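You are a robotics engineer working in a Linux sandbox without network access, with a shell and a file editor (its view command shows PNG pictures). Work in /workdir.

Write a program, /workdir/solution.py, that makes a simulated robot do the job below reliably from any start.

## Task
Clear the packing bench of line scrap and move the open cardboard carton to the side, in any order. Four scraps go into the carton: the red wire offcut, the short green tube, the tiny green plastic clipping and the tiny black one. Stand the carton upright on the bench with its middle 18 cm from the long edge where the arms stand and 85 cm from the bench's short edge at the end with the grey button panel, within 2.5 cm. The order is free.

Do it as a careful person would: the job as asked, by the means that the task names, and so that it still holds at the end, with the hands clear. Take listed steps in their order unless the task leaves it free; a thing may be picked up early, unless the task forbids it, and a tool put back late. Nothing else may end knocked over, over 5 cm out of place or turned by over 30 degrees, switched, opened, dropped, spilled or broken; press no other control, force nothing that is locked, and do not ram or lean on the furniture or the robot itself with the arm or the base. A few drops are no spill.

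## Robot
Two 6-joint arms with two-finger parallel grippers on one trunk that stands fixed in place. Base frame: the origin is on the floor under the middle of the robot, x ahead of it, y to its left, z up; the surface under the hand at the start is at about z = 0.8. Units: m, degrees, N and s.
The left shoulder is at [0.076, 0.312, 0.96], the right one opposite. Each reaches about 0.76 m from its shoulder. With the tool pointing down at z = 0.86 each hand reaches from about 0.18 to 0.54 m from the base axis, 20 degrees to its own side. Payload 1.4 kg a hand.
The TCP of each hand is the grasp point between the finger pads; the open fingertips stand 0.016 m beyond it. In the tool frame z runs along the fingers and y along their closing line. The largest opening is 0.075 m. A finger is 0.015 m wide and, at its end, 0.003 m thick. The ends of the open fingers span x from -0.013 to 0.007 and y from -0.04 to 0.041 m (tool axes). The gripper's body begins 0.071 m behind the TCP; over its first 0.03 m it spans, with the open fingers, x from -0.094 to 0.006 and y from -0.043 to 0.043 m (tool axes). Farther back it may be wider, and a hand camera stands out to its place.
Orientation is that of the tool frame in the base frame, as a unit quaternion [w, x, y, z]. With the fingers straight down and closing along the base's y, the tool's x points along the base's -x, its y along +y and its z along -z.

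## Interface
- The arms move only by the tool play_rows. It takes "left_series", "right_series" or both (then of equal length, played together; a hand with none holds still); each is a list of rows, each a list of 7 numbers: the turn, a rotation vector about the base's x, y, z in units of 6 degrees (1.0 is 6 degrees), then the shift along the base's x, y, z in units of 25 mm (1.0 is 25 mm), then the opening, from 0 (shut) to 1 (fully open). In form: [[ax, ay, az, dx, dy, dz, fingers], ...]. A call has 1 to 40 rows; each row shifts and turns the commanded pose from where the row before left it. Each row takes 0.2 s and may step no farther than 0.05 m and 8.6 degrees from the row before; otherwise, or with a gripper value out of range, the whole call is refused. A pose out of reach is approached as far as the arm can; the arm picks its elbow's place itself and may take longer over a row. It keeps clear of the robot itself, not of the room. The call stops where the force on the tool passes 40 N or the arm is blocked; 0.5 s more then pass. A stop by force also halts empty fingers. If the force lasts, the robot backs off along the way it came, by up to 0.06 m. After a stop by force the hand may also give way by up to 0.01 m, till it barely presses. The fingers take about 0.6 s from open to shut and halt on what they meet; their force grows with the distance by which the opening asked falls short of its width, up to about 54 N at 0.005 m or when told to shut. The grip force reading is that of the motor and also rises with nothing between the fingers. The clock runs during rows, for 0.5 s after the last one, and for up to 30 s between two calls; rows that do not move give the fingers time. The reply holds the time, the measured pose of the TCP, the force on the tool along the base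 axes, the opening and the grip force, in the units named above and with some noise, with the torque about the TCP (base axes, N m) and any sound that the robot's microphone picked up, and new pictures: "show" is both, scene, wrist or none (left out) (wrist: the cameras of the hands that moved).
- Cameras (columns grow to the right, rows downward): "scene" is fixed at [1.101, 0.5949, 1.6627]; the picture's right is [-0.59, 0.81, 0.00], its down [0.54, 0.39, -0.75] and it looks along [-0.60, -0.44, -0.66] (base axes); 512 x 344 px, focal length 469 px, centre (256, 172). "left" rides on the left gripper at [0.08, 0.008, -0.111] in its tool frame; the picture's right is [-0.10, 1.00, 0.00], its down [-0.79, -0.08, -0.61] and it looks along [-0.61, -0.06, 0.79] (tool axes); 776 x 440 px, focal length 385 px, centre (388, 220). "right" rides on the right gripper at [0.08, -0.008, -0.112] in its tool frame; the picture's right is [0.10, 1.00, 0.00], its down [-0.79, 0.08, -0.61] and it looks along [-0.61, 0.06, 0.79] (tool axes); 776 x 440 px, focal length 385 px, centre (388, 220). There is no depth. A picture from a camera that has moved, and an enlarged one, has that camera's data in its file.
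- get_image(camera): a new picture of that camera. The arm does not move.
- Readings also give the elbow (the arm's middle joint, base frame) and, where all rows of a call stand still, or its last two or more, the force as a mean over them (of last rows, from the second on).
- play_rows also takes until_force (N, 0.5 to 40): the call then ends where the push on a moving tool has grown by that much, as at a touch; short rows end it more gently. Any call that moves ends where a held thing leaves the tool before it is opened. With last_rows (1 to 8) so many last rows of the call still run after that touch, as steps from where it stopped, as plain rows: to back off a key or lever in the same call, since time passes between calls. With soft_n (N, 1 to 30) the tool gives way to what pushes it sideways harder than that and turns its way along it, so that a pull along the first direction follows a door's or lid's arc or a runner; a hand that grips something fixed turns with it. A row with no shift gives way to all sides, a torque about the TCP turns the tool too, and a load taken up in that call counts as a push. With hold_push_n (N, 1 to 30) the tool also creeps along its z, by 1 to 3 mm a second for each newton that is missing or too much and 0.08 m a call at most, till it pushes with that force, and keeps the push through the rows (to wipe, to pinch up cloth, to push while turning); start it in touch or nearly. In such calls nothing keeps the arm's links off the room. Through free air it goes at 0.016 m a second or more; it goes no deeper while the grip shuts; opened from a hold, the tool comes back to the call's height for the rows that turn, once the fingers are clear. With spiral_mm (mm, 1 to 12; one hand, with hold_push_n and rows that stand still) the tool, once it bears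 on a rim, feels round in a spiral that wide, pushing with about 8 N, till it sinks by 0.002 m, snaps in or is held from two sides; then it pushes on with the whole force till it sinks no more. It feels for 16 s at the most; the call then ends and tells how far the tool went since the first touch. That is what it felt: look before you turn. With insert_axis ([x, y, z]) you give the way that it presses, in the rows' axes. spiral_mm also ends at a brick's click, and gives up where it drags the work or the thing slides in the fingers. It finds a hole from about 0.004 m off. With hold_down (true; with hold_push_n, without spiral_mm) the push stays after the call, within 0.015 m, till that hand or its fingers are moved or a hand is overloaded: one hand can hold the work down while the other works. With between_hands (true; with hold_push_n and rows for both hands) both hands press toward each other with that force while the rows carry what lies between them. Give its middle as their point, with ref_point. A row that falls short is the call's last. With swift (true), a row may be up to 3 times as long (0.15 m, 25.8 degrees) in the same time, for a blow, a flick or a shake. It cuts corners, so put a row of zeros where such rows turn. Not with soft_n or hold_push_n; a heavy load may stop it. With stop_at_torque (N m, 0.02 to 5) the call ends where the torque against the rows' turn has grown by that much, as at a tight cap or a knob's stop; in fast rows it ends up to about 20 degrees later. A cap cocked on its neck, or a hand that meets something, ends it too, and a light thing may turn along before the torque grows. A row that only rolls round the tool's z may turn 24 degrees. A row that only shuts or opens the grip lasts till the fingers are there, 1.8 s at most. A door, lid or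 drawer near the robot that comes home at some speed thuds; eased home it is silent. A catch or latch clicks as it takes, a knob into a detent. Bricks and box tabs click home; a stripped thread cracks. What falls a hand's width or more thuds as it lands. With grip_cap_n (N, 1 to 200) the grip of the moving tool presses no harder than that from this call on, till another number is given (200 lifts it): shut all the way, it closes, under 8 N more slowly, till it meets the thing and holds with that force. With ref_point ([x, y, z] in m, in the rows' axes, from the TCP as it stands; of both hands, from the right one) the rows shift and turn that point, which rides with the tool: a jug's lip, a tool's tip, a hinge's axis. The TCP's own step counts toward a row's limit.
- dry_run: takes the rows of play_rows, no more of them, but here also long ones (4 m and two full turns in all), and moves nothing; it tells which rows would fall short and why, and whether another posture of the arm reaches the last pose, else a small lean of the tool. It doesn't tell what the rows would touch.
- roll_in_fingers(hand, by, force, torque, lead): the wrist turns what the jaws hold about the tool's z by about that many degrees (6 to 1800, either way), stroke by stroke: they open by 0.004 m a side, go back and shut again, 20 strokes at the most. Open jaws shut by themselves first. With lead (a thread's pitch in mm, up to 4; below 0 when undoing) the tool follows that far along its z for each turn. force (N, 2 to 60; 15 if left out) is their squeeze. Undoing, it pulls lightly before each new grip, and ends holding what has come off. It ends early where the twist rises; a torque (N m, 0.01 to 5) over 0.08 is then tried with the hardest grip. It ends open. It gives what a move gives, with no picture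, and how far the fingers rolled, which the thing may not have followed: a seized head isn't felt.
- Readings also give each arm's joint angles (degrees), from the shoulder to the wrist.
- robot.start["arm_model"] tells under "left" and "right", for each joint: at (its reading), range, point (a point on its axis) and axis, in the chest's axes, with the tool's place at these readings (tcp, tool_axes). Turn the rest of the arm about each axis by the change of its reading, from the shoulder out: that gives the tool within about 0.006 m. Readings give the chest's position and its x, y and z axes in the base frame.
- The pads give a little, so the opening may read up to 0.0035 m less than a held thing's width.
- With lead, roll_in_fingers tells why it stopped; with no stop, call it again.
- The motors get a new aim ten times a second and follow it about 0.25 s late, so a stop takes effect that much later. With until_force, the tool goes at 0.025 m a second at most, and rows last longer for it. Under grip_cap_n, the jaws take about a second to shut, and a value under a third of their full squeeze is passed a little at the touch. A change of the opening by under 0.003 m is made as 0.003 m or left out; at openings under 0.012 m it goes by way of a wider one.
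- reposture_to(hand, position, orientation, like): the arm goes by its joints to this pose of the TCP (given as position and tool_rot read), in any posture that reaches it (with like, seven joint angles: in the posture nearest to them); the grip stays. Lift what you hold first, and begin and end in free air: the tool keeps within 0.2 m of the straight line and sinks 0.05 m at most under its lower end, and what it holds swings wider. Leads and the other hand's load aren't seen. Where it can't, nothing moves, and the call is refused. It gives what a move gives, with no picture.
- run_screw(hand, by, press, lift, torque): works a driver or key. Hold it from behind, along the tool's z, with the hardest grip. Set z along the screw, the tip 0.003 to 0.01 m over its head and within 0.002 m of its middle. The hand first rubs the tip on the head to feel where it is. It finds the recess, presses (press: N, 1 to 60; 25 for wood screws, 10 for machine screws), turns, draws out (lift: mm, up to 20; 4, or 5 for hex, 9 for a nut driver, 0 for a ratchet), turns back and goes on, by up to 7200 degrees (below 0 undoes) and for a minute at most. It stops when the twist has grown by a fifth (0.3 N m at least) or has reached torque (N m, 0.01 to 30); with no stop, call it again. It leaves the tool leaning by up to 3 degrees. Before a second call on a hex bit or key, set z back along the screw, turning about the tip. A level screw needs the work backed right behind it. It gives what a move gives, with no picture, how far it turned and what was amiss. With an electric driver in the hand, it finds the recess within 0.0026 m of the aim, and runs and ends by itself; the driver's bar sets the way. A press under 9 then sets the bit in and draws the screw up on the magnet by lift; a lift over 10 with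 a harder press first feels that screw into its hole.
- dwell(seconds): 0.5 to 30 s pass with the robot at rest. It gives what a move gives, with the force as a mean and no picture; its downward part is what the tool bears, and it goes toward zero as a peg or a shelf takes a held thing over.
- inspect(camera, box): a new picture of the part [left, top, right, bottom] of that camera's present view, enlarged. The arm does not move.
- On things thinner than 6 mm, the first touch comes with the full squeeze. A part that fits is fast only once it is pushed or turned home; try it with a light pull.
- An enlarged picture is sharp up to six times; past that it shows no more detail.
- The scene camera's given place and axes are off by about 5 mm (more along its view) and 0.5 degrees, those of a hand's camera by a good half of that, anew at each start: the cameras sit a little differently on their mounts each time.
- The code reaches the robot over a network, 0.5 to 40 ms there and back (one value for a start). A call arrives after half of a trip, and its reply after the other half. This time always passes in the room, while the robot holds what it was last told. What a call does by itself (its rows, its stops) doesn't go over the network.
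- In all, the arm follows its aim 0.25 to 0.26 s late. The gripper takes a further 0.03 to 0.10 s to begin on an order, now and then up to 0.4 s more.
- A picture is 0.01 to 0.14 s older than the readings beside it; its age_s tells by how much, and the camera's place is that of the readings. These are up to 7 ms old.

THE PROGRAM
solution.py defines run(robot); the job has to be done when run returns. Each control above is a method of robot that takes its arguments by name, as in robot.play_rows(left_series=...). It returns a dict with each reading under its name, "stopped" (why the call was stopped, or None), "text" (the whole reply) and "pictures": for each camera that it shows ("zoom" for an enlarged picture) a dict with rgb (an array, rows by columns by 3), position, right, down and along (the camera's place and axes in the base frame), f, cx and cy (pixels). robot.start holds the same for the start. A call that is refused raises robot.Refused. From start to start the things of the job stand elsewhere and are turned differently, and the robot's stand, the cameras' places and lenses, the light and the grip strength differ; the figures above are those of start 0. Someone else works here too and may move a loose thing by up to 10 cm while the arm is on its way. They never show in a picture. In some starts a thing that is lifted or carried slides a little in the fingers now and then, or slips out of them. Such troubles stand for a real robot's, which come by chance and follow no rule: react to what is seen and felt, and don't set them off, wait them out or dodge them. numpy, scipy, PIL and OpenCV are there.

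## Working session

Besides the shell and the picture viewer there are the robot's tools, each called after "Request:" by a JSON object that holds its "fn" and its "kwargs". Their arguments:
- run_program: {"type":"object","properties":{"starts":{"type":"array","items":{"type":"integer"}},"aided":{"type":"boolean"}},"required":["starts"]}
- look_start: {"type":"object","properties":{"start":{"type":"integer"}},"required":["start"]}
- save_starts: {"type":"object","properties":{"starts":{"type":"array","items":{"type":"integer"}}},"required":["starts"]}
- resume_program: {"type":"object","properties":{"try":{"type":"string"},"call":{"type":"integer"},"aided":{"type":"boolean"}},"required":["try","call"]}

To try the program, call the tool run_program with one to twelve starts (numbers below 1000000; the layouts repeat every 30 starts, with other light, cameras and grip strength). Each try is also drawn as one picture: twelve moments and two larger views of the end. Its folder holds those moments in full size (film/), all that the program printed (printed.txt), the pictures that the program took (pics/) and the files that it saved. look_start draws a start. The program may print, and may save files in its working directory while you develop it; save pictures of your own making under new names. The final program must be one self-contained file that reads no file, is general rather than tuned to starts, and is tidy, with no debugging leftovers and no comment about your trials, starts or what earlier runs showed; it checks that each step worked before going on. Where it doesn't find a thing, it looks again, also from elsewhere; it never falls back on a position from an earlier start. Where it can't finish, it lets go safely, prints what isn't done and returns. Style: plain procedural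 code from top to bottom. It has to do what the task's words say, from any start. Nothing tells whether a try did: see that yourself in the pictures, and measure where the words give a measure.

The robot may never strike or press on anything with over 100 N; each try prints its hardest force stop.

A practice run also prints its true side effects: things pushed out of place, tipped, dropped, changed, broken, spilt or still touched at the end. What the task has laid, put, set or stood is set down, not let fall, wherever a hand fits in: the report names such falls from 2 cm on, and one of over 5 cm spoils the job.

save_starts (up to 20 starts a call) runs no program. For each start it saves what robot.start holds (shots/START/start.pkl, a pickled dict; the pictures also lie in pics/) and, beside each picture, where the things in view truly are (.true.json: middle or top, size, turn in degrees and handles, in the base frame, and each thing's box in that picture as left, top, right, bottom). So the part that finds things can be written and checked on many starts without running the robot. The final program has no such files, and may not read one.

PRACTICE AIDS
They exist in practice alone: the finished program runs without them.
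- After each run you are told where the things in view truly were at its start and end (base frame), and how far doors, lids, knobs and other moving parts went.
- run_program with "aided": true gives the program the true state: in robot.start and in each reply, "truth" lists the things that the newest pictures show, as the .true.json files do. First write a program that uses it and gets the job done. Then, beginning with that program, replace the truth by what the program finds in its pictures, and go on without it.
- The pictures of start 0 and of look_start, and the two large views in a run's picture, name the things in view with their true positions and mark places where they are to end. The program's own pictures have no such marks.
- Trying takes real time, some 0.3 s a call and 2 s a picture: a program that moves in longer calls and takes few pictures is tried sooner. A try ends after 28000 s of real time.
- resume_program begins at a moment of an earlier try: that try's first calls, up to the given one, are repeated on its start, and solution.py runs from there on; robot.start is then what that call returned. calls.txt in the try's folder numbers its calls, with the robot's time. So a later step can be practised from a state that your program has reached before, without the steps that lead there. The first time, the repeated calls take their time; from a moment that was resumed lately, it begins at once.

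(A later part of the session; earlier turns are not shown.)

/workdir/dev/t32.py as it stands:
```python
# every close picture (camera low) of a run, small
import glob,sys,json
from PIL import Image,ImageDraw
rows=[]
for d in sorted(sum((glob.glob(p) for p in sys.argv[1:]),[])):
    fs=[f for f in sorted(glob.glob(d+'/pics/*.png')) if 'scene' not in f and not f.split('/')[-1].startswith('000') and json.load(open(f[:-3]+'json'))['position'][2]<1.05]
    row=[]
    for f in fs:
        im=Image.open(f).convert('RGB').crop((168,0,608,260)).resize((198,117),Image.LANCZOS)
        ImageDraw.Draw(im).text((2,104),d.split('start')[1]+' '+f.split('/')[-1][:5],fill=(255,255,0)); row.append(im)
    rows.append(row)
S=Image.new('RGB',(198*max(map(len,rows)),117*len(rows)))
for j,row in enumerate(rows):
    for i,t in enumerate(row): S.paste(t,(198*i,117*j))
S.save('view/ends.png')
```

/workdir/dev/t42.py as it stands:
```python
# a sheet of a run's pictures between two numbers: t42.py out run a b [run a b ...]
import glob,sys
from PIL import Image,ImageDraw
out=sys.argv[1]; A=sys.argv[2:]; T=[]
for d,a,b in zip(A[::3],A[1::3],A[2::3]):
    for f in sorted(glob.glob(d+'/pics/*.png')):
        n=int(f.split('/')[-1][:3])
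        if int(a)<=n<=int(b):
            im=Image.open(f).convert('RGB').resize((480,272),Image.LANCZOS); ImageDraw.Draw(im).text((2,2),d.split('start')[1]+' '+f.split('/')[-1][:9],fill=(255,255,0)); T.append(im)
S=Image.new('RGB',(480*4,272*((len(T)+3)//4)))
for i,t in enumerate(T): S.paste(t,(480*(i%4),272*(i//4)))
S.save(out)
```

View /workdir/view/ends.png

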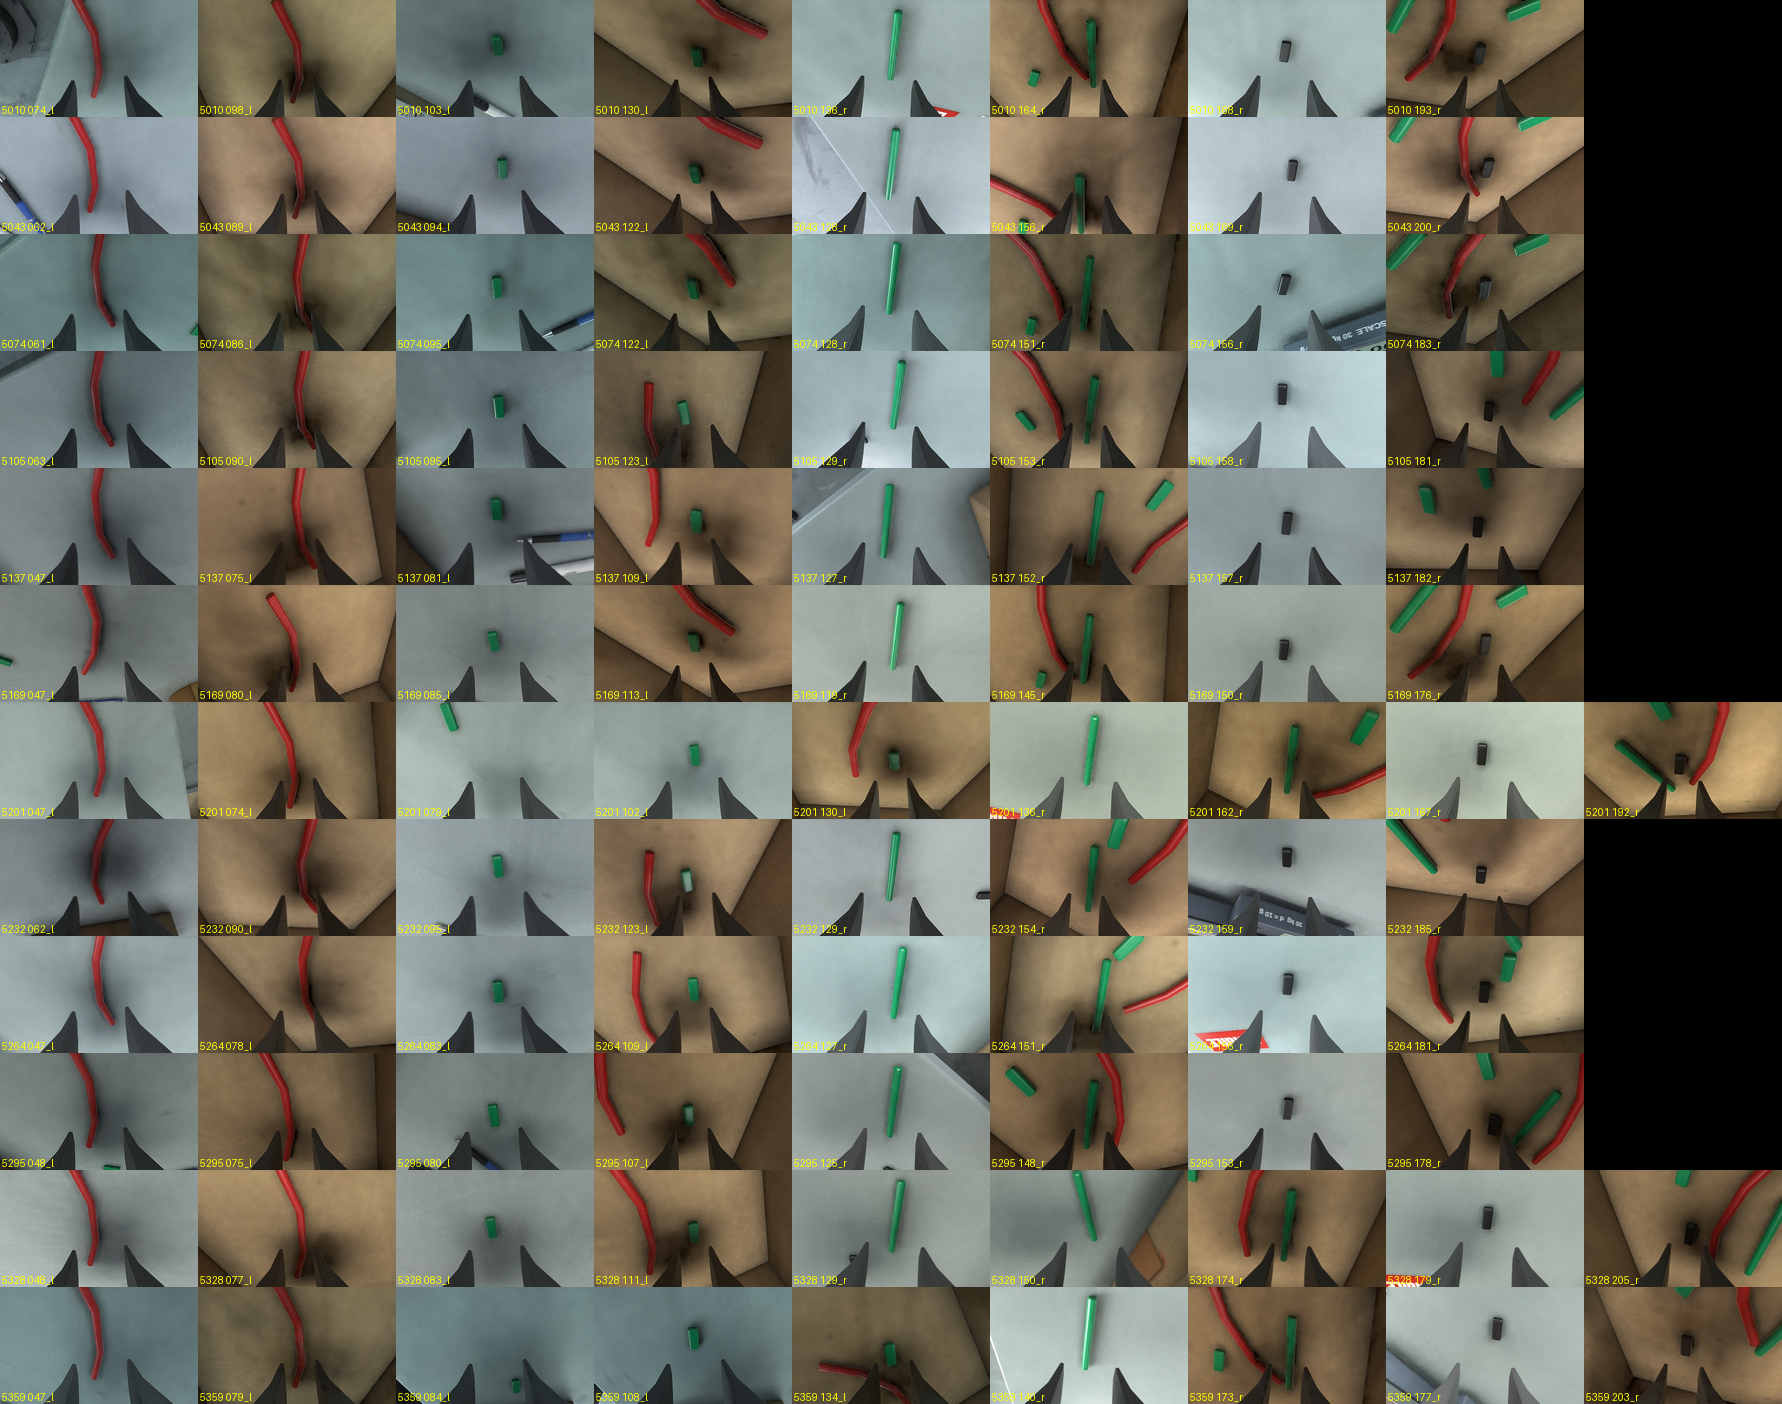

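Request:
{"fn": "run_program", "kwargs": {"starts": [6020,6051,6082,6116,6147,6178,6212,6245,6279,6314,6345,6384]}}

```text
start 6020: the program ran to its end; ended at 313 s after 159 calls; force stops 0; side effects: none; picture: runs/023_start6020/film.png
truly, at the start (base frame, m): red wire offcut middle [0.425, 0.588, 0.804], turned 56.0 degrees; open cardboard box middle [0.496, 0.032, 0.89], turned -90.0 degrees; plastic clipping middle [0.556, 0.438, 0.803], turned -173.0 degrees; green tube offcut middle [0.476, -0.506, 0.804], turned 104.0 degrees; plastic clipping middle [0.379, -0.409, 0.803], turned -35.0 degrees; shipping label middle [0.64, -0.59, 0.801], turned -85.0 degrees; pen middle [0.63, 0.55, 0.805], turned -96.0 degrees; shipping label middle [0.73, -0.58, 0.801], turned -94.0 degrees; packing tape roll middle [0.66, 0.75, 0.824], turned -90.0 degrees
truly, at the end (base frame, m): red wire offcut middle [0.497, -0.122, 0.81], turned -77.0 degrees; open cardboard box middle [0.49, -0.099, 0.89], turned -89.0 degrees; plastic clipping middle [0.525, -0.072, 0.809], turned -114.0 degrees; green tube offcut middle [0.459, -0.125, 0.81], turned 105.0 degrees
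truly, parts that move: barcode scanner trigger turns from 0 (shut) to 12 (open) degrees: -0 at the start, -0 to -0 on the way, -0 at the end; tare key slides from 0 (shut) to 2 (open) mm: -0 at the start, -0 to -0 on the way, -0 at the end
Done: the four scraps lie in the carton, and the carton stands at its place.

start 6051: the program ran to its end; ended at 366 s after 178 calls; force stops 0; side effects: none; picture: runs/023_start6051/film.png
truly, at the start (base frame, m): red wire offcut middle [0.346, 0.548, 0.804], turned 9.0 degrees; open cardboard box middle [0.405, 0.205, 0.89], turned -90.0 degrees; plastic clipping middle [0.48, 0.549, 0.803], turned -47.0 degrees; packing bench top [0.68, 0.075, 0.8], turned -90.0 degrees; green tube offcut middle [0.437, -0.42, 0.804], turned 33.0 degrees; plastic clipping middle [0.575, -0.319, 0.803], turned -144.0 degrees; pen middle [0.58, 0.55, 0.805], turned -96.0 degrees; shipping label middle [0.59, -0.59, 0.801], turned -85.0 degrees; packing tape roll middle [0.61, 0.75, 0.824], turned -90.0 degrees; shipping label middle [0.68, -0.58, 0.801], turned -94.0 degrees
truly, at the end (base frame, m): red wire offcut middle [0.429, -0.097, 0.81], turned -81.0 degrees; open cardboard box middle [0.448, -0.102, 0.89], turned -90.0 degrees; plastic clipping middle [0.483, -0.164, 0.809], turned -83.0 degrees; packing bench top [0.68, 0.075, 0.8], turned -90.0 degrees
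truly, parts that move: barcode scanner trigger turns from 0 (shut) to 12 (open) degrees: -0 at the start, -0 to -0 on the way, -0 at the end; tare key slides from 0 (shut) to 2 (open) mm: -0 at the start, -0 to -0 on the way, -0 at the end
Done: the four scraps lie in the carton, and the carton stands at its place.

start 6082: the program ran to its end; ended at 325 s after 158 calls; force stops 0; side effects: none; picture: runs/023_start6082/film.png
truly, at the start (base frame, m): red wire offcut middle [0.342, 0.532, 0.804], turned 155.0 degrees; open cardboard box middle [0.469, 0.238, 0.89], turned -90.0 degrees; plastic clipping middle [0.502, 0.535, 0.803], turned -91.0 degrees; packing bench top [0.68, 0.075, 0.8], turned -90.0 degrees; green tube offcut middle [0.417, -0.404, 0.804], turned -167.0 degrees; pen middle [0.58, 0.55, 0.805], turned -96.0 degrees; shipping label middle [0.59, -0.59, 0.801], turned -85.0 degrees; packing tape roll middle [0.61, 0.75, 0.824], turned -90.0 degrees; marker pen middle [0.65, 0.53, 0.809], turned -82.0 degrees; shipping label middle [0.68, -0.58, 0.801], turned -94.0 degrees
truly, at the end (base frame, m): red wire offcut middle [0.462, -0.095, 0.81], turned 51.0 degrees; open cardboard box middle [0.445, -0.103, 0.89], turned -90.0 degrees; plastic clipping middle [0.409, -0.13, 0.809], turned 94.0 degrees; packing bench top [0.68, 0.075, 0.8], turned -90.0 degrees; green tube offcut middle [0.413, -0.068, 0.81], turned -92.0 degrees
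truly, parts that move: barcode scanner trigger turns from 0 (shut) to 12 (open) degrees: -0 at the start, -0 to -0 on the way, -0 at the end; tare key slides from 0 (shut) to 2 (open) mm: -0 at the start, -0 to -0 on the way, -0 at the end
Done: the four scraps lie in the carton, and the carton stands at its place.

start 6116: the program ran to its end; ended at 366 s after 180 calls; force stops 0; side effects: none; picture: runs/023_start6116/film.png
truly, at the start (base frame, m): red wire offcut middle [0.437, 0.475, 0.804], turned -141.0 degrees; open cardboard box middle [0.519, 0.008, 0.89], turned -90.0 degrees; plastic clipping middle [0.506, 0.308, 0.803], turned -92.0 degrees; packing bench top [0.68, 0.025, 0.8], turned -90.0 degrees; green tube offcut middle [0.51, -0.476, 0.804], turned 46.0 degrees; plastic clipping middle [0.362, -0.38, 0.803], turned -113.0 degrees; pen middle [0.58, 0.5, 0.805], turned -96.0 degrees; marker pen middle [0.65, 0.48, 0.809], turned -82.0 degrees; shipping label middle [0.59, -0.64, 0.801], turned -85.0 degrees; shipping label middle [0.68, -0.63, 0.801], turned -94.0 degrees; small cardboard box middle [0.82, 0.43, 0.845], turned -93.0 degrees
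truly, at the end (base frame, m): red wire offcut middle [0.447, -0.169, 0.81], turned 115.0 degrees; open cardboard box middle [0.447, -0.158, 0.89], turned -90.0 degrees; plastic clipping middle [0.422, -0.188, 0.809], turned -80.0 degrees; packing bench top [0.68, 0.025, 0.8], turned -90.0 degrees
truly, parts that move: barcode scanner trigger turns from 0 (shut) to 12 (open) degrees: -0 at the start, -0 to -0 on the way, -0 at the end; tare key slides from 0 (shut) to 2 (open) mm: -0 at the start, -0 to -0 on the way, -0 at the end
Done: the four scraps lie in the carton, and the carton stands at its place.

start 6147: the simulator could not run this start; take another

start 6178: the program ran to its end; ended at 326 s after 165 calls; force stops 0; side effects: none; picture: runs/023_start6178/film.png
truly, at the start (base frame, m): red wire offcut middle [0.485, 0.293, 0.804], turned 158.0 degrees; open cardboard box middle [0.464, 0.003, 0.89], turned -90.0 degrees; plastic clipping middle [0.633, 0.318, 0.803], turned -54.0 degrees; packing bench top [0.73, 0.025, 0.8], turned -90.0 degrees; green tube offcut middle [0.398, -0.434, 0.804], turned 87.0 degrees; plastic clipping middle [0.509, -0.458, 0.803], turned -44.0 degrees; pen middle [0.63, 0.5, 0.805], turned -96.0 degrees; marker pen middle [0.7, 0.48, 0.809], turned -82.0 degrees; shipping label middle [0.64, -0.64, 0.801], turned -85.0 degrees
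truly, at the end (base frame, m): red wire offcut middle [0.495, -0.16, 0.81], turned 121.0 degrees; open cardboard box middle [0.493, -0.154, 0.89], turned -90.0 degrees; plastic clipping middle [0.536, -0.122, 0.809], turned 57.0 degrees; packing bench top [0.73, 0.025, 0.8], turned -90.0 degrees; green tube offcut middle [0.471, -0.147, 0.815], turned -101.0 degrees; plastic clipping middle [0.5, -0.206, 0.809], turned -62.0 degrees
truly, parts that move: barcode scanner trigger turns from 0 (shut) to 12 (open) degrees: -0 at the start, -0 to -0 on the way, -0 at the end; tare key slides from 0 (shut) to 2 (open) mm: -0 at the start, -0 to -0 on the way, -0 at the end
Done: the four scraps lie in the carton, and the carton stands at its place.

start 6212: the program ran to its end; ended at 322 s after 161 calls; force stops 0; side effects: none; picture: runs/023_start6212/film.png
truly, at the start (base frame, m): red wire offcut middle [0.579, 0.513, 0.804], turned 86.0 degrees; open cardboard box middle [0.55, 0.038, 0.89], turned -90.0 degrees; plastic clipping middle [0.588, 0.376, 0.803], turned -106.0 degrees; green tube offcut middle [0.624, -0.506, 0.804], turned 63.0 degrees; plastic clipping middle [0.567, -0.544, 0.803], turned 100.0 degrees; pen middle [0.73, 0.5, 0.805], turned -96.0 degrees; marker pen middle [0.8, 0.48, 0.809], turned -82.0 degrees
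truly, at the end (base frame, m): red wire offcut middle [0.615, -0.179, 0.81], turned -106.0 degrees; open cardboard box middle [0.595, -0.149, 0.89], turned -90.0 degrees; plastic clipping middle [0.638, -0.18, 0.809], turned 116.0 degrees
truly, parts that move: tare key slides from 0 (shut) to 2 (open) mm: -0 at the start, -0 to -0 on the way, -0 at the end
Done: the four scraps lie in the carton, and the carton stands at its place.

start 6245: the program ran to its end; ended at 353 s after 175 calls; force stops 0; side effects: none; picture: runs/023_start6245/film.png
truly, at the start (base frame, m): red wire offcut middle [0.38, 0.352, 0.804], turned -22.0 degrees; open cardboard box middle [0.567, -0.053, 0.89], turned -90.0 degrees; plastic clipping middle [0.533, 0.263, 0.803], turned 157.0 degrees; packing bench top [0.73, -0.025, 0.8], turned -90.0 degrees; green tube offcut middle [0.561, -0.478, 0.804], turned 103.0 degrees; packing tape roll middle [0.66, 0.65, 0.824], turned -90.0 degrees
truly, at the end (base frame, m): red wire offcut middle [0.517, -0.198, 0.81], turned -67.0 degrees; open cardboard box middle [0.499, -0.2, 0.89], turned -90.0 degrees; plastic clipping middle [0.471, -0.228, 0.809], turned 97.0 degrees; packing bench top [0.73, -0.025, 0.8], turned -90.0 degrees
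truly, parts that move: barcode scanner trigger turns from 0 (shut) to 12 (open) degrees: -0 at the start, -0 to -0 on the way, -0 at the end; tare key slides from 0 (shut) to 2 (open) mm: -0 at the start, -0 to -0 on the way, -0 at the end
Done: the four scraps lie in the carton, and the carton stands at its place.

start 6279: the program ran to its end; ended at 318 s after 170 calls; force stops 0; side effects: none; picture: runs/023_start6279/film.png
truly, at the start (base frame, m): red wire offcut middle [0.535, 0.487, 0.804], turned 160.0 degrees; open cardboard box middle [0.472, -0.056, 0.89], turned -90.0 degrees; green tube offcut middle [0.514, -0.504, 0.804], turned 108.0 degrees; plastic clipping middle [0.531, -0.423, 0.803], turned -6.0 degrees; pen middle [0.68, 0.45, 0.805], turned -96.0 degrees; packing tape roll middle [0.71, 0.65, 0.824], turned -90.0 degrees; marker pen middle [0.75, 0.43, 0.809], turned -82.0 degrees
truly, at the end (base frame, m): red wire offcut middle [0.542, -0.221, 0.81], turned 78.0 degrees; open cardboard box middle [0.546, -0.196, 0.89], turned -90.0 degrees; plastic clipping middle [0.583, -0.167, 0.809], turned 54.0 degrees; green tube offcut middle [0.524, -0.191, 0.81], turned -110.0 degrees
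truly, parts that move: barcode scanner trigger turns from 0 (shut) to 12 (open) degrees: -0 at the start, -0 to -0 on the way, -0 at the end; tare key slides from 0 (shut) to 2 (open) mm: -0 at the start, -0 to -0 on the way, -0 at the end
Done: the four scraps lie in the carton, and the carton stands at its place.

start 6314: the program ran to its end; ended at 331 s after 169 calls; force stops 0; side effects: none; picture: runs/023_start6314/film.png
truly, at the start (base frame, m): red wire offcut middle [0.403, 0.359, 0.804], turned -2.0 degrees; open cardboard box middle [0.53, 0.019, 0.89], turned -90.0 degrees; plastic clipping middle [0.487, 0.514, 0.803], turned 179.0 degrees; packing bench top [0.73, 0.025, 0.8], turned -90.0 degrees; green tube offcut middle [0.406, -0.361, 0.804], turned 11.0 degrees; plastic clipping middle [0.528, -0.544, 0.803], turned -9.0 degrees; pen middle [0.63, 0.5, 0.805], turned -96.0 degrees; marker pen middle [0.7, 0.48, 0.809], turned -82.0 degrees; tare key middle [0.745, -0.375, 0.85], slid to -0.0 (shut 0.0, open 0.002); shipping label middle [0.64, -0.64, 0.801], turned -85.0 degrees
truly, at the end (base frame, m): red wire offcut middle [0.527, -0.131, 0.81], turned 61.0 degrees; open cardboard box middle [0.495, -0.159, 0.89], turned -90.0 degrees; packing bench top [0.73, 0.025, 0.8], turned -90.0 degrees; green tube offcut middle [0.465, -0.188, 0.81], turned -72.0 degrees
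truly, parts that move: tare key slides from 0 (shut) to 2 (open) mm: -0 at the start, -0 to -0 on the way, -0 at the end; barcode scanner trigger turns from 0 (shut) to 12 (open) degrees: -0 at the start, -0 to -0 on the way, -0 at the end
Done: the four scraps lie in the carton, and the carton stands at its place.

start 6345: the program ran to its end; ended at 381 s after 190 calls; force stops 0; side effects: none; picture: runs/023_start6345/film.png
truly, at the start (base frame, m): red wire offcut middle [0.407, 0.41, 0.804], turned 155.0 degrees; open cardboard box middle [0.504, 0.105, 0.89], turned -90.0 degrees; plastic clipping middle [0.522, 0.393, 0.803], turned -130.0 degrees; packing bench top [0.68, -0.025, 0.8], turned -90.0 degrees; green tube offcut middle [0.324, -0.473, 0.804], turned -151.0 degrees; plastic clipping middle [0.418, -0.41, 0.803], turned -96.0 degrees; pen middle [0.58, 0.45, 0.805], turned -96.0 degrees; marker pen middle [0.65, 0.43, 0.809], turned -82.0 degrees; packing tape roll middle [0.61, 0.65, 0.824], turned -90.0 degrees; small cardboard box middle [0.82, 0.38, 0.845], turned -93.0 degrees
truly, at the end (base frame, m): red wire offcut middle [0.424, -0.176, 0.81], turned -109.0 degrees; open cardboard box middle [0.443, -0.2, 0.89], turned -90.0 degrees; plastic clipping middle [0.451, -0.232, 0.809], turned 117.0 degrees; packing bench top [0.68, -0.025, 0.8], turned -90.0 degrees
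truly, parts that move: barcode scanner trigger turns from 0 (shut) to 12 (open) degrees: -0 at the start, -0 to -0 on the way, -0 at the end; tare key slides from 0 (shut) to 2 (open) mm: -0 at the start, -0 to -0 on the way, -0 at the end
Done: the four scraps lie in the carton, and the carton stands at its place.

start 6384: the program ran to its end; ended at 320 s after 163 calls; force stops 0; side effects: none; picture: runs/023_start6384/film.png
truly, at the start (base frame, m): red wire offcut middle [0.425, 0.472, 0.804], turned -53.0 degrees; open cardboard box middle [0.459, 0.08, 0.89], turned -90.0 degrees; plastic clipping middle [0.677, 0.386, 0.803], turned -174.0 degrees; packing bench top [0.73, 0.025, 0.8], turned -90.0 degrees; green tube offcut middle [0.539, -0.447, 0.804], turned -169.0 degrees; plastic clipping middle [0.471, -0.462, 0.803], turned -32.0 degrees; pen middle [0.63, 0.5, 0.805], turned -96.0 degrees; marker pen middle [0.7, 0.48, 0.809], turned -82.0 degrees; packing tape roll middle [0.66, 0.7, 0.824], turned -90.0 degrees; shipping label middle [0.64, -0.64, 0.801], turned -85.0 degrees
truly, at the end (base frame, m): red wire offcut middle [0.503, -0.177, 0.81], turned -73.0 degrees; open cardboard box middle [0.492, -0.153, 0.89], turned -90.0 degrees; plastic clipping middle [0.527, -0.127, 0.809], turned -119.0 degrees; green tube offcut middle [0.465, -0.176, 0.81], turned 99.0 degrees
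truly, parts that move: barcode scanner trigger turns from 0 (shut) to 12 (open) degrees: -0 at the start, -0 to -0 on the way, -0 at the end; tare key slides from 0 (shut) to 2 (open) mm: -0 at the start, -0 to -0 on the way, -0 at the end
Done: the four scraps lie in the carton, and the carton stands at its place.
```

```bash
cd /workdir && rmdir runs/023_start6147 2>/dev/null; python3 dev/t32.py 'runs/023*' && python3 -c "
from PIL import Image
print(Image.open('view/ends.png').size)"; ls -d runs/023*
```

```text
(1782, 1287)
runs/023_start6020
runs/023_start6051
runs/023_start6082
runs/023_start6116
runs/023_start6178
runs/023_start6212
runs/023_start6245
runs/023_start6279
runs/023_start6314
runs/023_start6345
runs/023_start6384
```

View /workdir/view/ends.png

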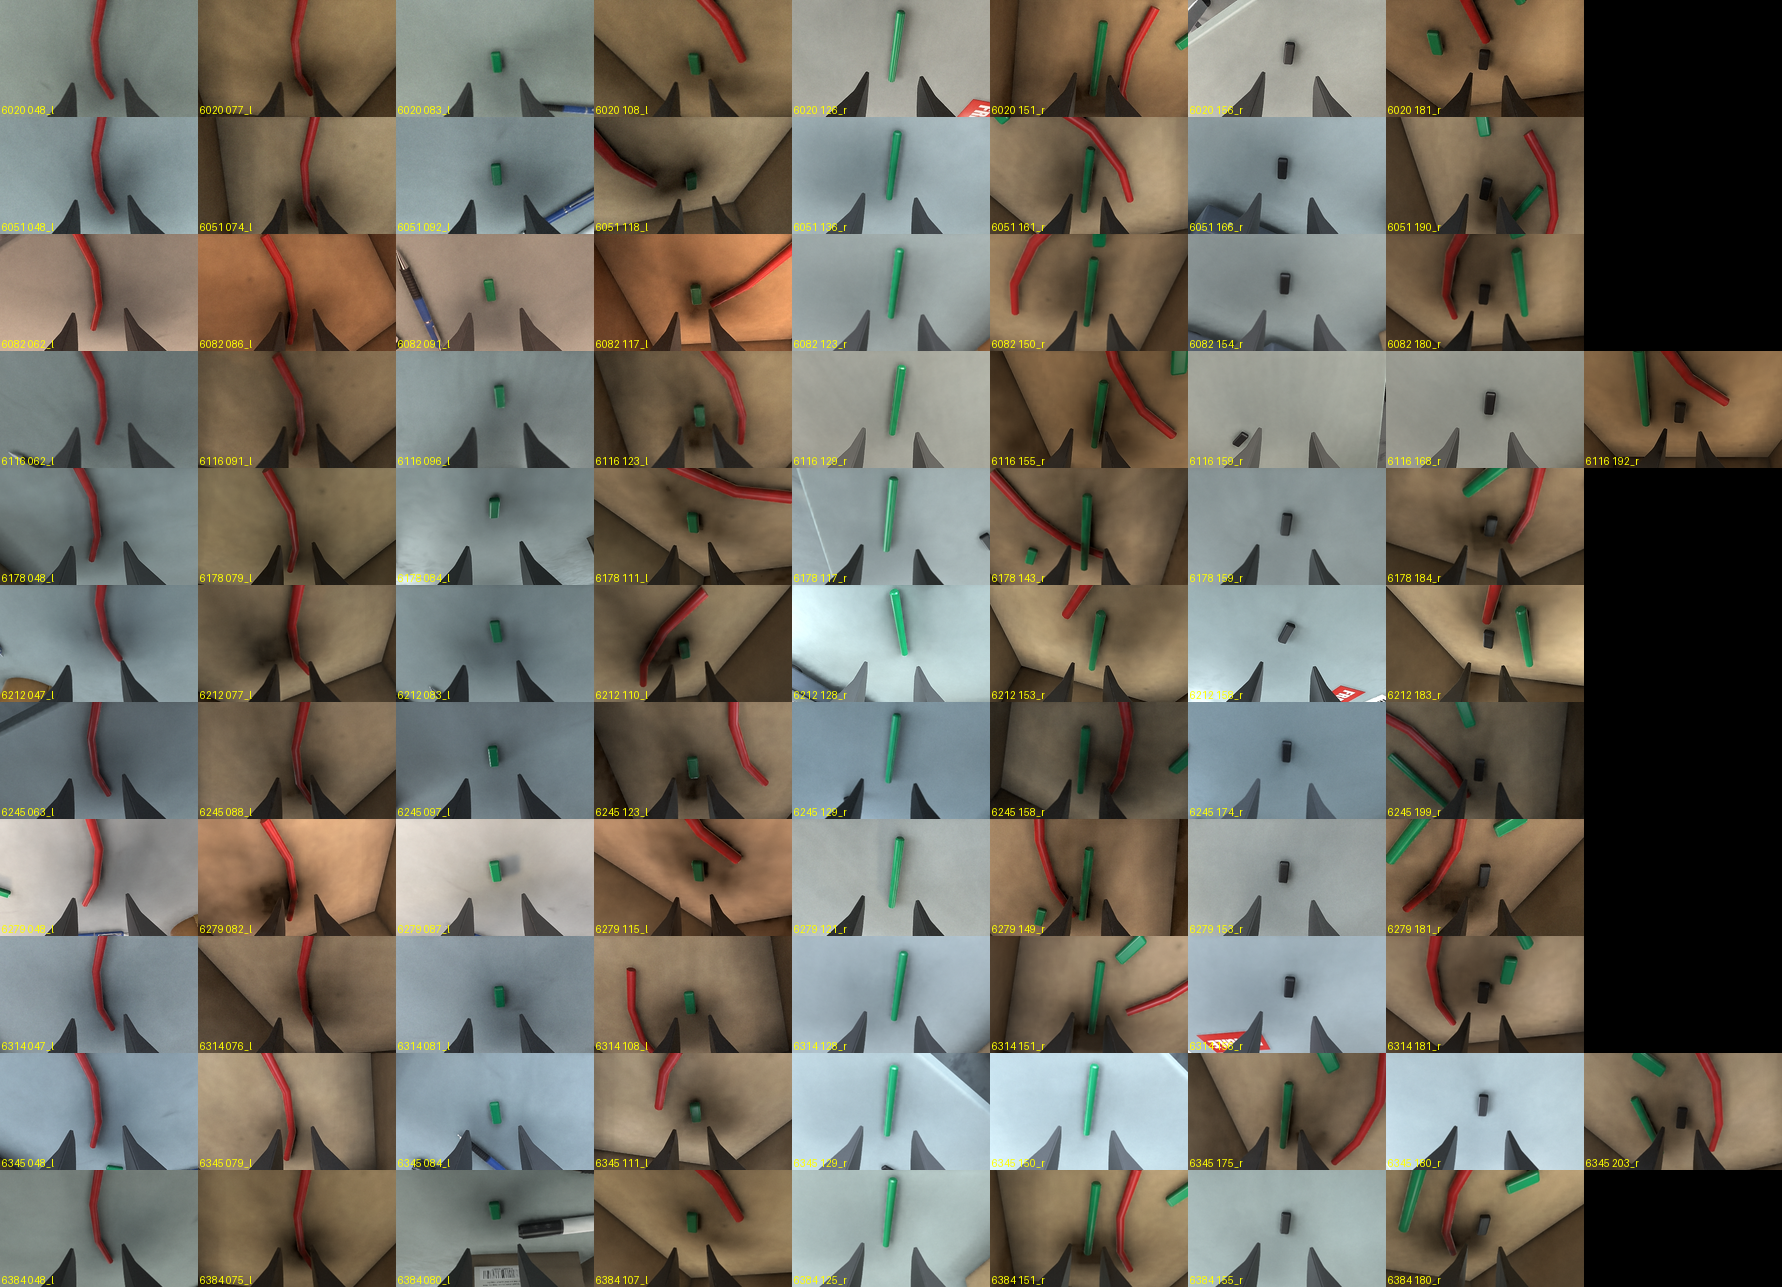

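View /workdir/runs/023_start6384/film.png

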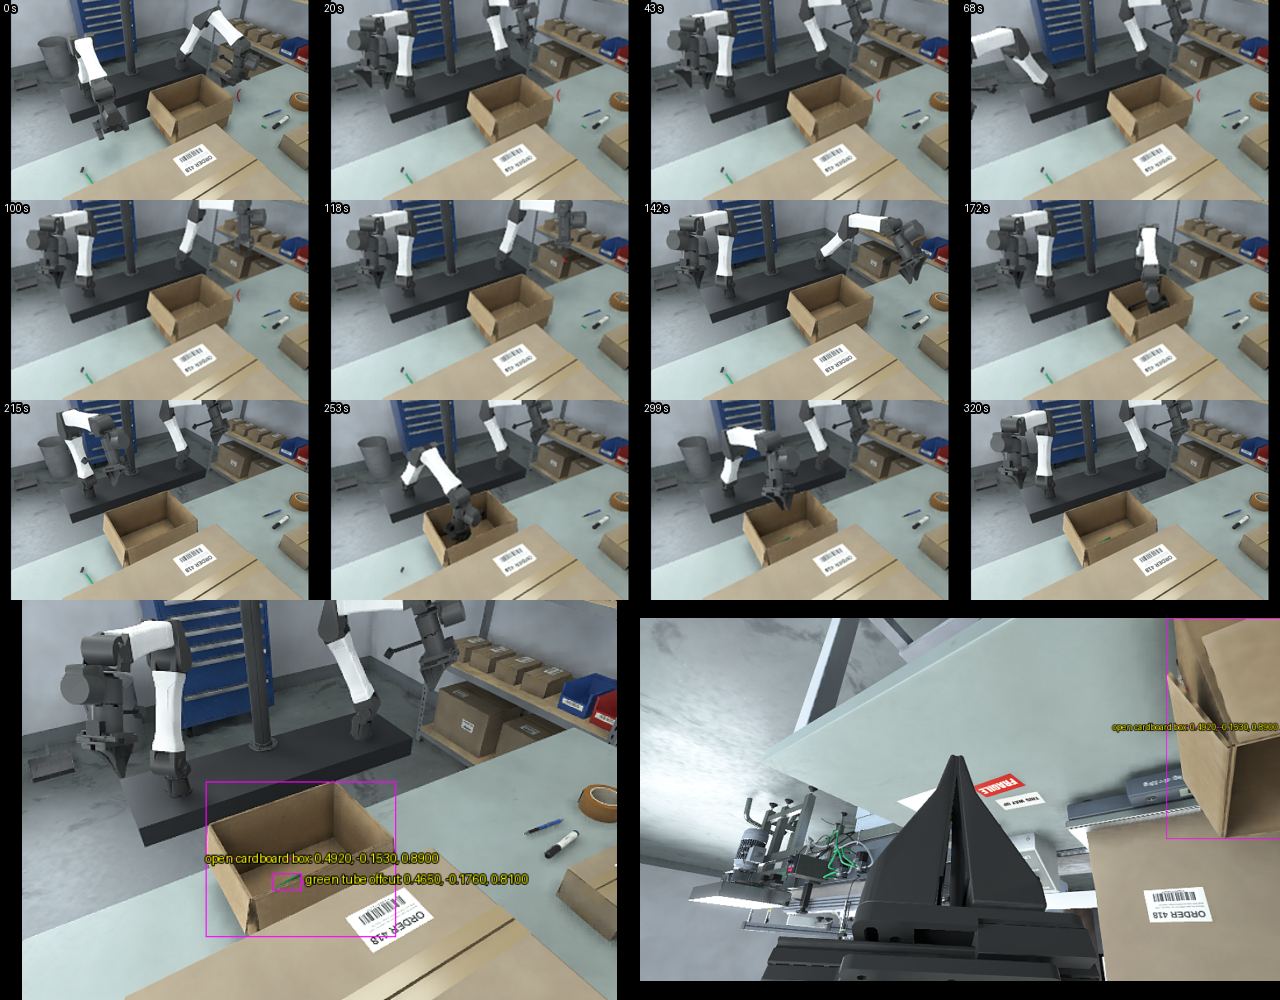

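```bash
cd /workdir && python3 dev/t42.py view/a.png runs/022_start5328 129 150 runs/023_start6345 129 150; python3 dev/t42.py view/b.png runs/022_start5043 128 166; for d in 022_start5328 023_start6345 022_start5043; do echo $d; sed -n '95,135p' runs/$d/calls.txt | awk '{printf "%s:%.1f%s ", $1, $2-p, ($4=="get_image"?"G":""); p=$2}'; echo; done
```

```text
022_start5328
95:221.9 96:0.8 97:1.7 98:2.4 99:2.4 100:3.0 101:0.0G 102:3.0 103:0.0G 104:3.3 105:2.1 106:0.8 107:0.7 108:0.8 109:0.8 110:0.7 111:0.8 112:0.7 113:0.8 114:2.7 115:3.7 116:1.6 117:4.4 118:2.8 119:2.7 120:2.8 121:5.4 122:0.0G 123:3.3 124:2.2 125:0.7 126:0.8 127:0.7 128:0.7 129:0.8 130:0.7 131:0.8 132:0.7 133:2.6 134:3.5 135:3.4 
023_start6345
95:204.1 96:1.7 97:2.4 98:1.9 99:2.9 100:0.1G 101:4.3 102:3.1 103:0.1G 104:3.2 105:2.1 106:0.8 107:0.7 108:0.7 109:0.7 110:0.8 111:0.7 112:0.7 113:2.7 114:0.7 115:1.6 116:3.5 117:5.1 118:2.8 119:2.5 120:2.9 121:5.9 122:0.0G 123:3.3 124:2.1 125:0.7 126:0.8 127:0.7 128:0.7 129:0.7 130:0.7 131:0.8 132:0.7 133:2.5 134:3.7 135:4.8 
022_start5043
95:212.6 96:0.8 97:1.5 98:1.9 99:3.4 100:7.7 101:3.3 102:0.0G 103:3.3 104:2.1 105:0.7 106:0.8 107:0.7 108:0.8 109:0.7 110:0.7 111:0.8 112:0.7 113:2.7 114:3.6 115:6.5 116:0.1G 117:3.8 118:2.2 119:0.7 120:0.7 121:0.8 122:0.7 123:0.7 124:0.8 125:0.7 126:0.7 127:0.8 128:1.3 129:1.9 130:3.4 131:2.4 132:4.5 133:4.1 134:2.8 135:2.7 
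```

View /workdir/view/a.png

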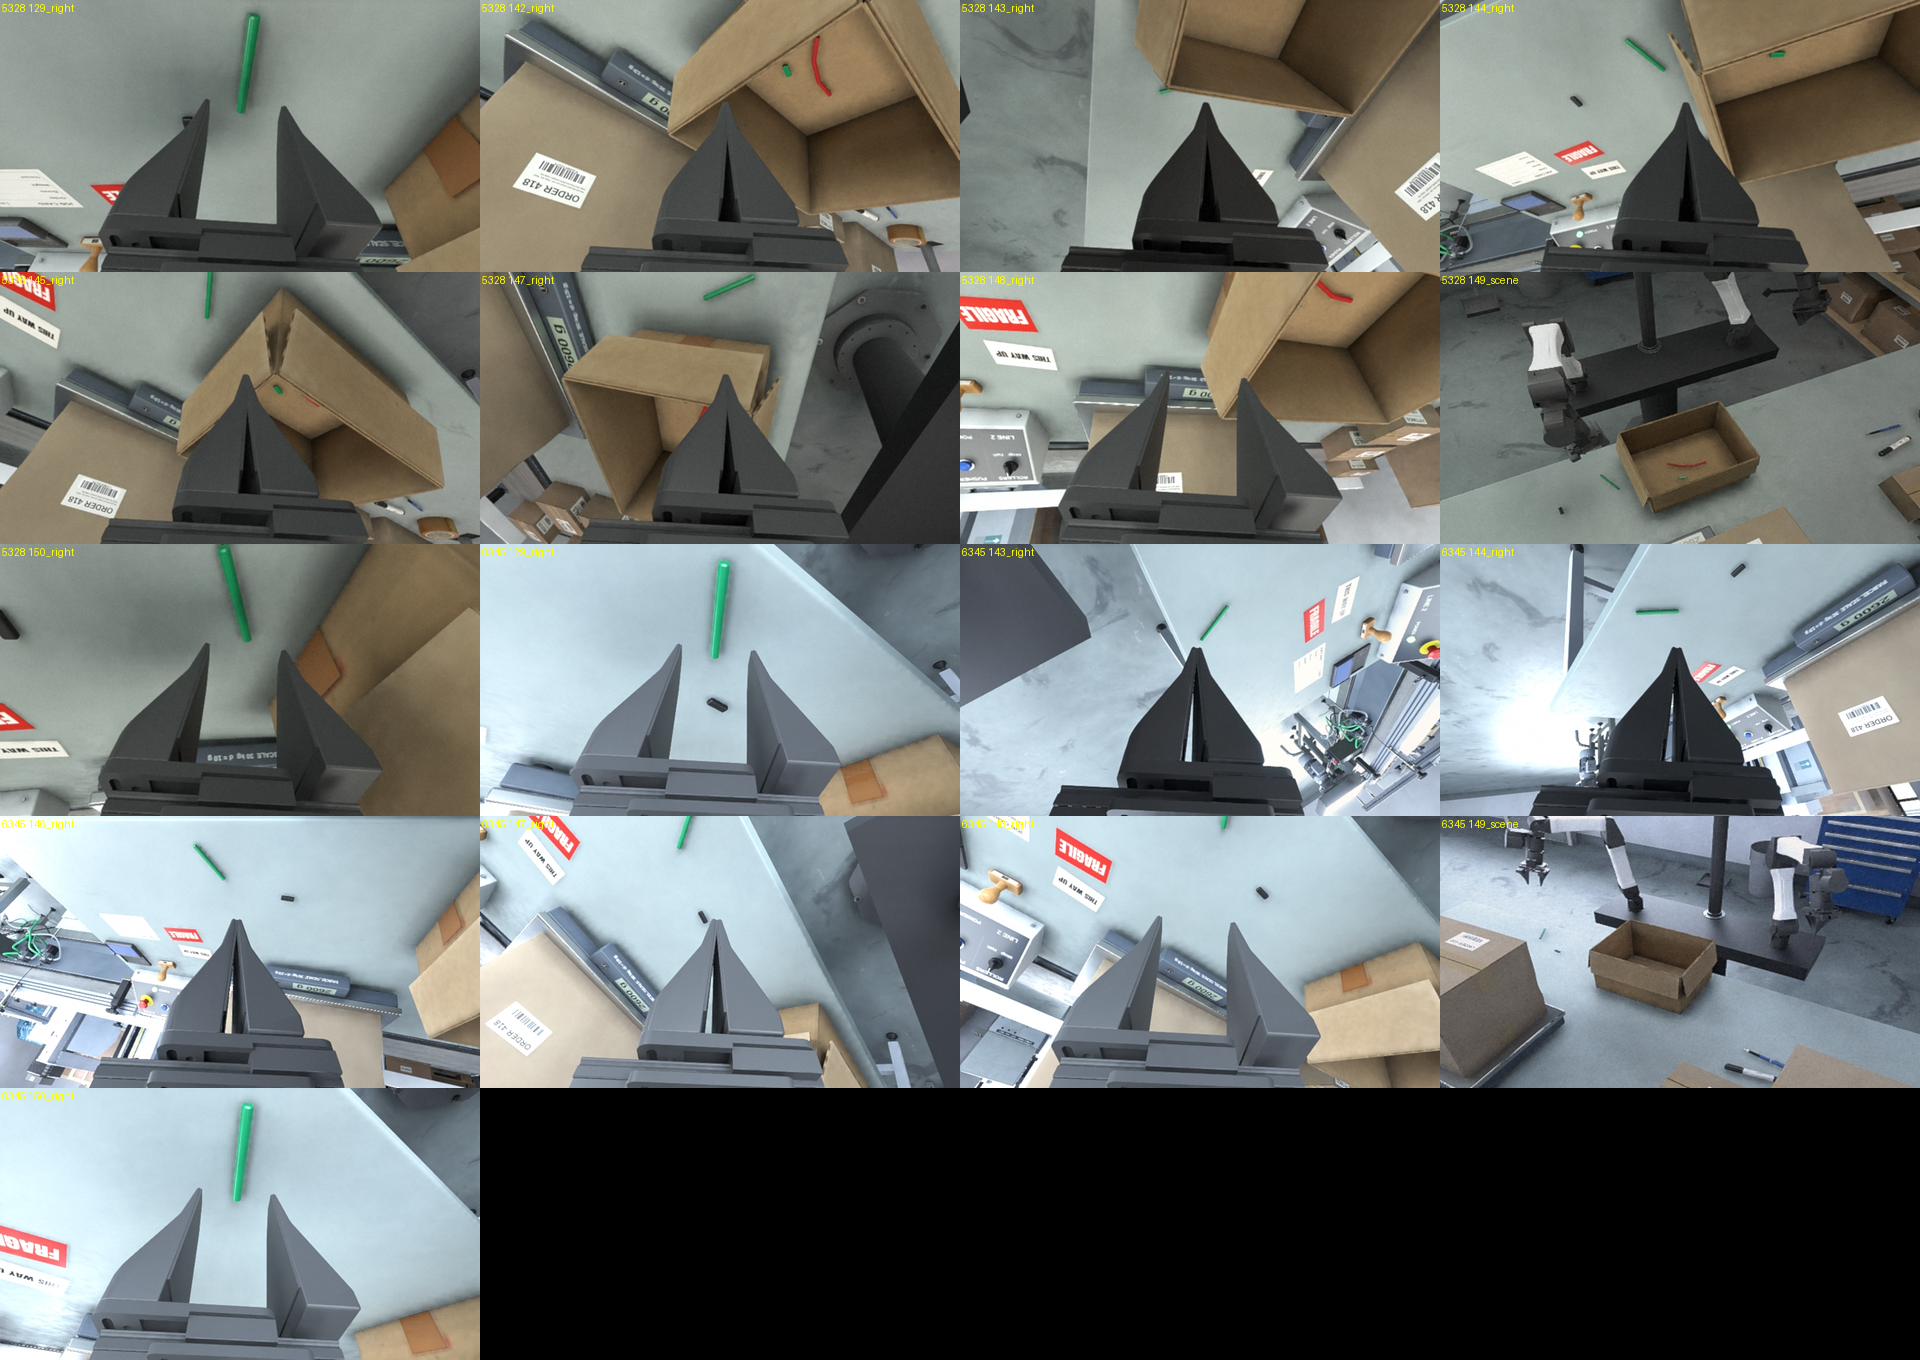

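View /workdir/view/b.png

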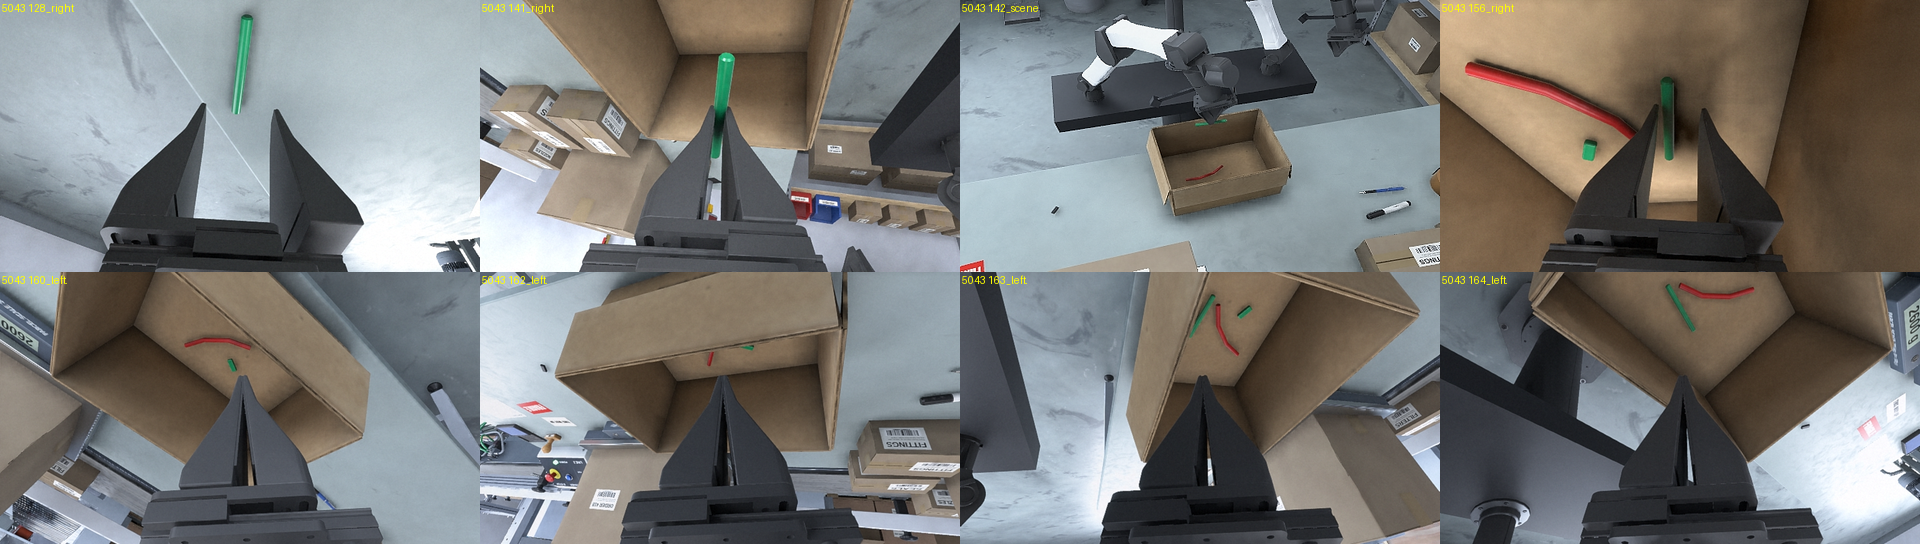

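```bash
cd /workdir && cat > solution.py <<'E'
def run(robot):
    robot.get_image(camera="right")
    print(robot.start.get("right_position"), robot.start.get("right_gripper_width"), robot.start.get("stopped"))
    print(robot.start.get("text", "")[:600])
E
for d in 020_start4052:48:75 020_start4127:98:120; do IFS=: read n a b <<< $d; echo $n; sed -n "${a},${b}p" runs/$n/calls.txt | awk '{printf "%s:%.1f%s ", $1, $2-p, ($4=="get_image"?"G":""); p=$2}'; echo; done; cat runs/022_start5043/pics/156_right.json; echo; cat runs/022_start5074/pics/151_right.json
```

```text
020_start4052
48:129.1G 49:3.5 50:2.2 51:0.7 52:0.8 53:0.7 54:0.8 55:0.7 56:0.8 57:0.7 58:2.4 59:2.0 60:3.1 61:5.4 62:0.0G 63:3.3 64:2.2 65:0.7 66:0.8 67:0.7 68:0.8 69:0.7 70:0.8 71:0.7 72:0.8 73:0.7 74:2.6 75:3.5 
020_start4127
98:223.6G 99:4.8 100:0.1G 101:3.2 102:2.2 103:0.7 104:0.7 105:0.8 106:0.7 107:0.7 108:0.7 109:0.7 110:2.6 111:3.5 112:1.7 113:3.3 114:2.7 115:2.6 116:2.7 117:7.6 118:0.1G 119:3.2 120:2.2 
{"position": [0.4013, -0.1037, 0.922], "right": [-0.9927, 0.1035, -0.0625], "down": [0.0129, 0.6045, 0.7965], "along": [0.1202, 0.7899, -0.6014], "f": 384.6, "cx": 388.0, "cy": 220.0, "age_s": 0.038}
{"position": [0.3988, -0.0803, 0.9577], "right": [-0.984, 0.1658, -0.0657], "down": [0.0708, 0.7016, 0.709], "along": [0.1636, 0.6931, -0.7021], "f": 384.6, "cx": 388.0, "cy": 220.0, "age_s": 0.088}
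```

Request:
{"fn": "resume_program", "kwargs": {"try": "022_start5328", "call": 115}}

```text
start 5328: the program ran to its end; ended at 253 s after 1 calls; force stops 0; side effects: tube offcut is still touched; picture: runs/024_start5328/film.png
truly, at the start (base frame, m): red wire offcut middle [0.392, 0.536, 0.804], turned 174.0 degrees; open cardboard box middle [0.438, 0.067, 0.89], turned -90.0 degrees; packing bench top [0.73, 0.075, 0.8], turned -90.0 degrees; green tube offcut middle [0.436, -0.442, 0.804], turned -5.0 degrees; plastic clipping middle [0.498, -0.493, 0.803], turned 2.0 degrees; pen middle [0.63, 0.55, 0.805], turned -96.0 degrees; marker pen middle [0.7, 0.53, 0.809], turned -82.0 degrees; shipping label middle [0.64, -0.59, 0.801], turned -85.0 degrees; packing tape roll middle [0.66, 0.75, 0.824], turned -90.0 degrees; shipping label middle [0.73, -0.58, 0.801], turned -94.0 degrees
truly, at the end (base frame, m): red wire offcut middle [0.494, -0.1, 0.81], turned 63.0 degrees; open cardboard box middle [0.499, -0.107, 0.89], turned -90.0 degrees; plastic clipping middle [0.536, -0.133, 0.809], turned 71.0 degrees; packing bench top [0.73, 0.075, 0.8], turned -90.0 degrees; green tube offcut middle [0.422, -0.438, 1.042], turned -5.0 degrees; plastic clipping middle [0.498, -0.493, 0.803], turned 2.0 degrees; shipping label middle [0.64, -0.59, 0.801], turned -85.0 degrees; tare key middle [0.745, -0.325, 0.85], slid to -0.0 (shut 0.0, open 0.002); shipping label middle [0.73, -0.58, 0.801], turned -94.0 degrees
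truly, parts that move: tare key slides from 0 (shut) to 2 (open) mm: -0 at the start, -0 to -0 on the way, -0 at the end
[0.4204, -0.4361, 1.0552] 0.0064 None
clock: 253.1
left_position: [0.2118, 0.4307, 1.0633]
left_tool_rot: [0.218, -0.338, 0.912, 0.077]
left_contact_force: [0.5, 0.3, 1.9]
left_moment: [-0.06, 0.04, 0.0]
left_gripper_width: 0.0259
left_finger_force: 0.0
left_joint angles: [-41.2, -26.8, 0.0, 106.7, 73.4, 89.5, -0.3]
left_elbow: [-0.0148, 0.2351, 1.1961]
right_position: [0.4204, -0.4361, 1.0552]
right_tool_rot: [0.164, 0.061, 0.985, -0.005]
right_contact_force: [-3.2, 2.3, -3.3]
right_moment: [0.03, -0.1, 0.05]
right_gripper_width: 0.0064
right_finger_force: 52.3
right_joint angles: [-21.3, 21.3, 0.0, 61.4, 79.2, 84.9, -13.5]
right
```

```bash
cd /workdir && cp final_v2.py solution.py && cmp solution.py runs/023_start6384/solution.py && echo restored
```

```text
restored
```

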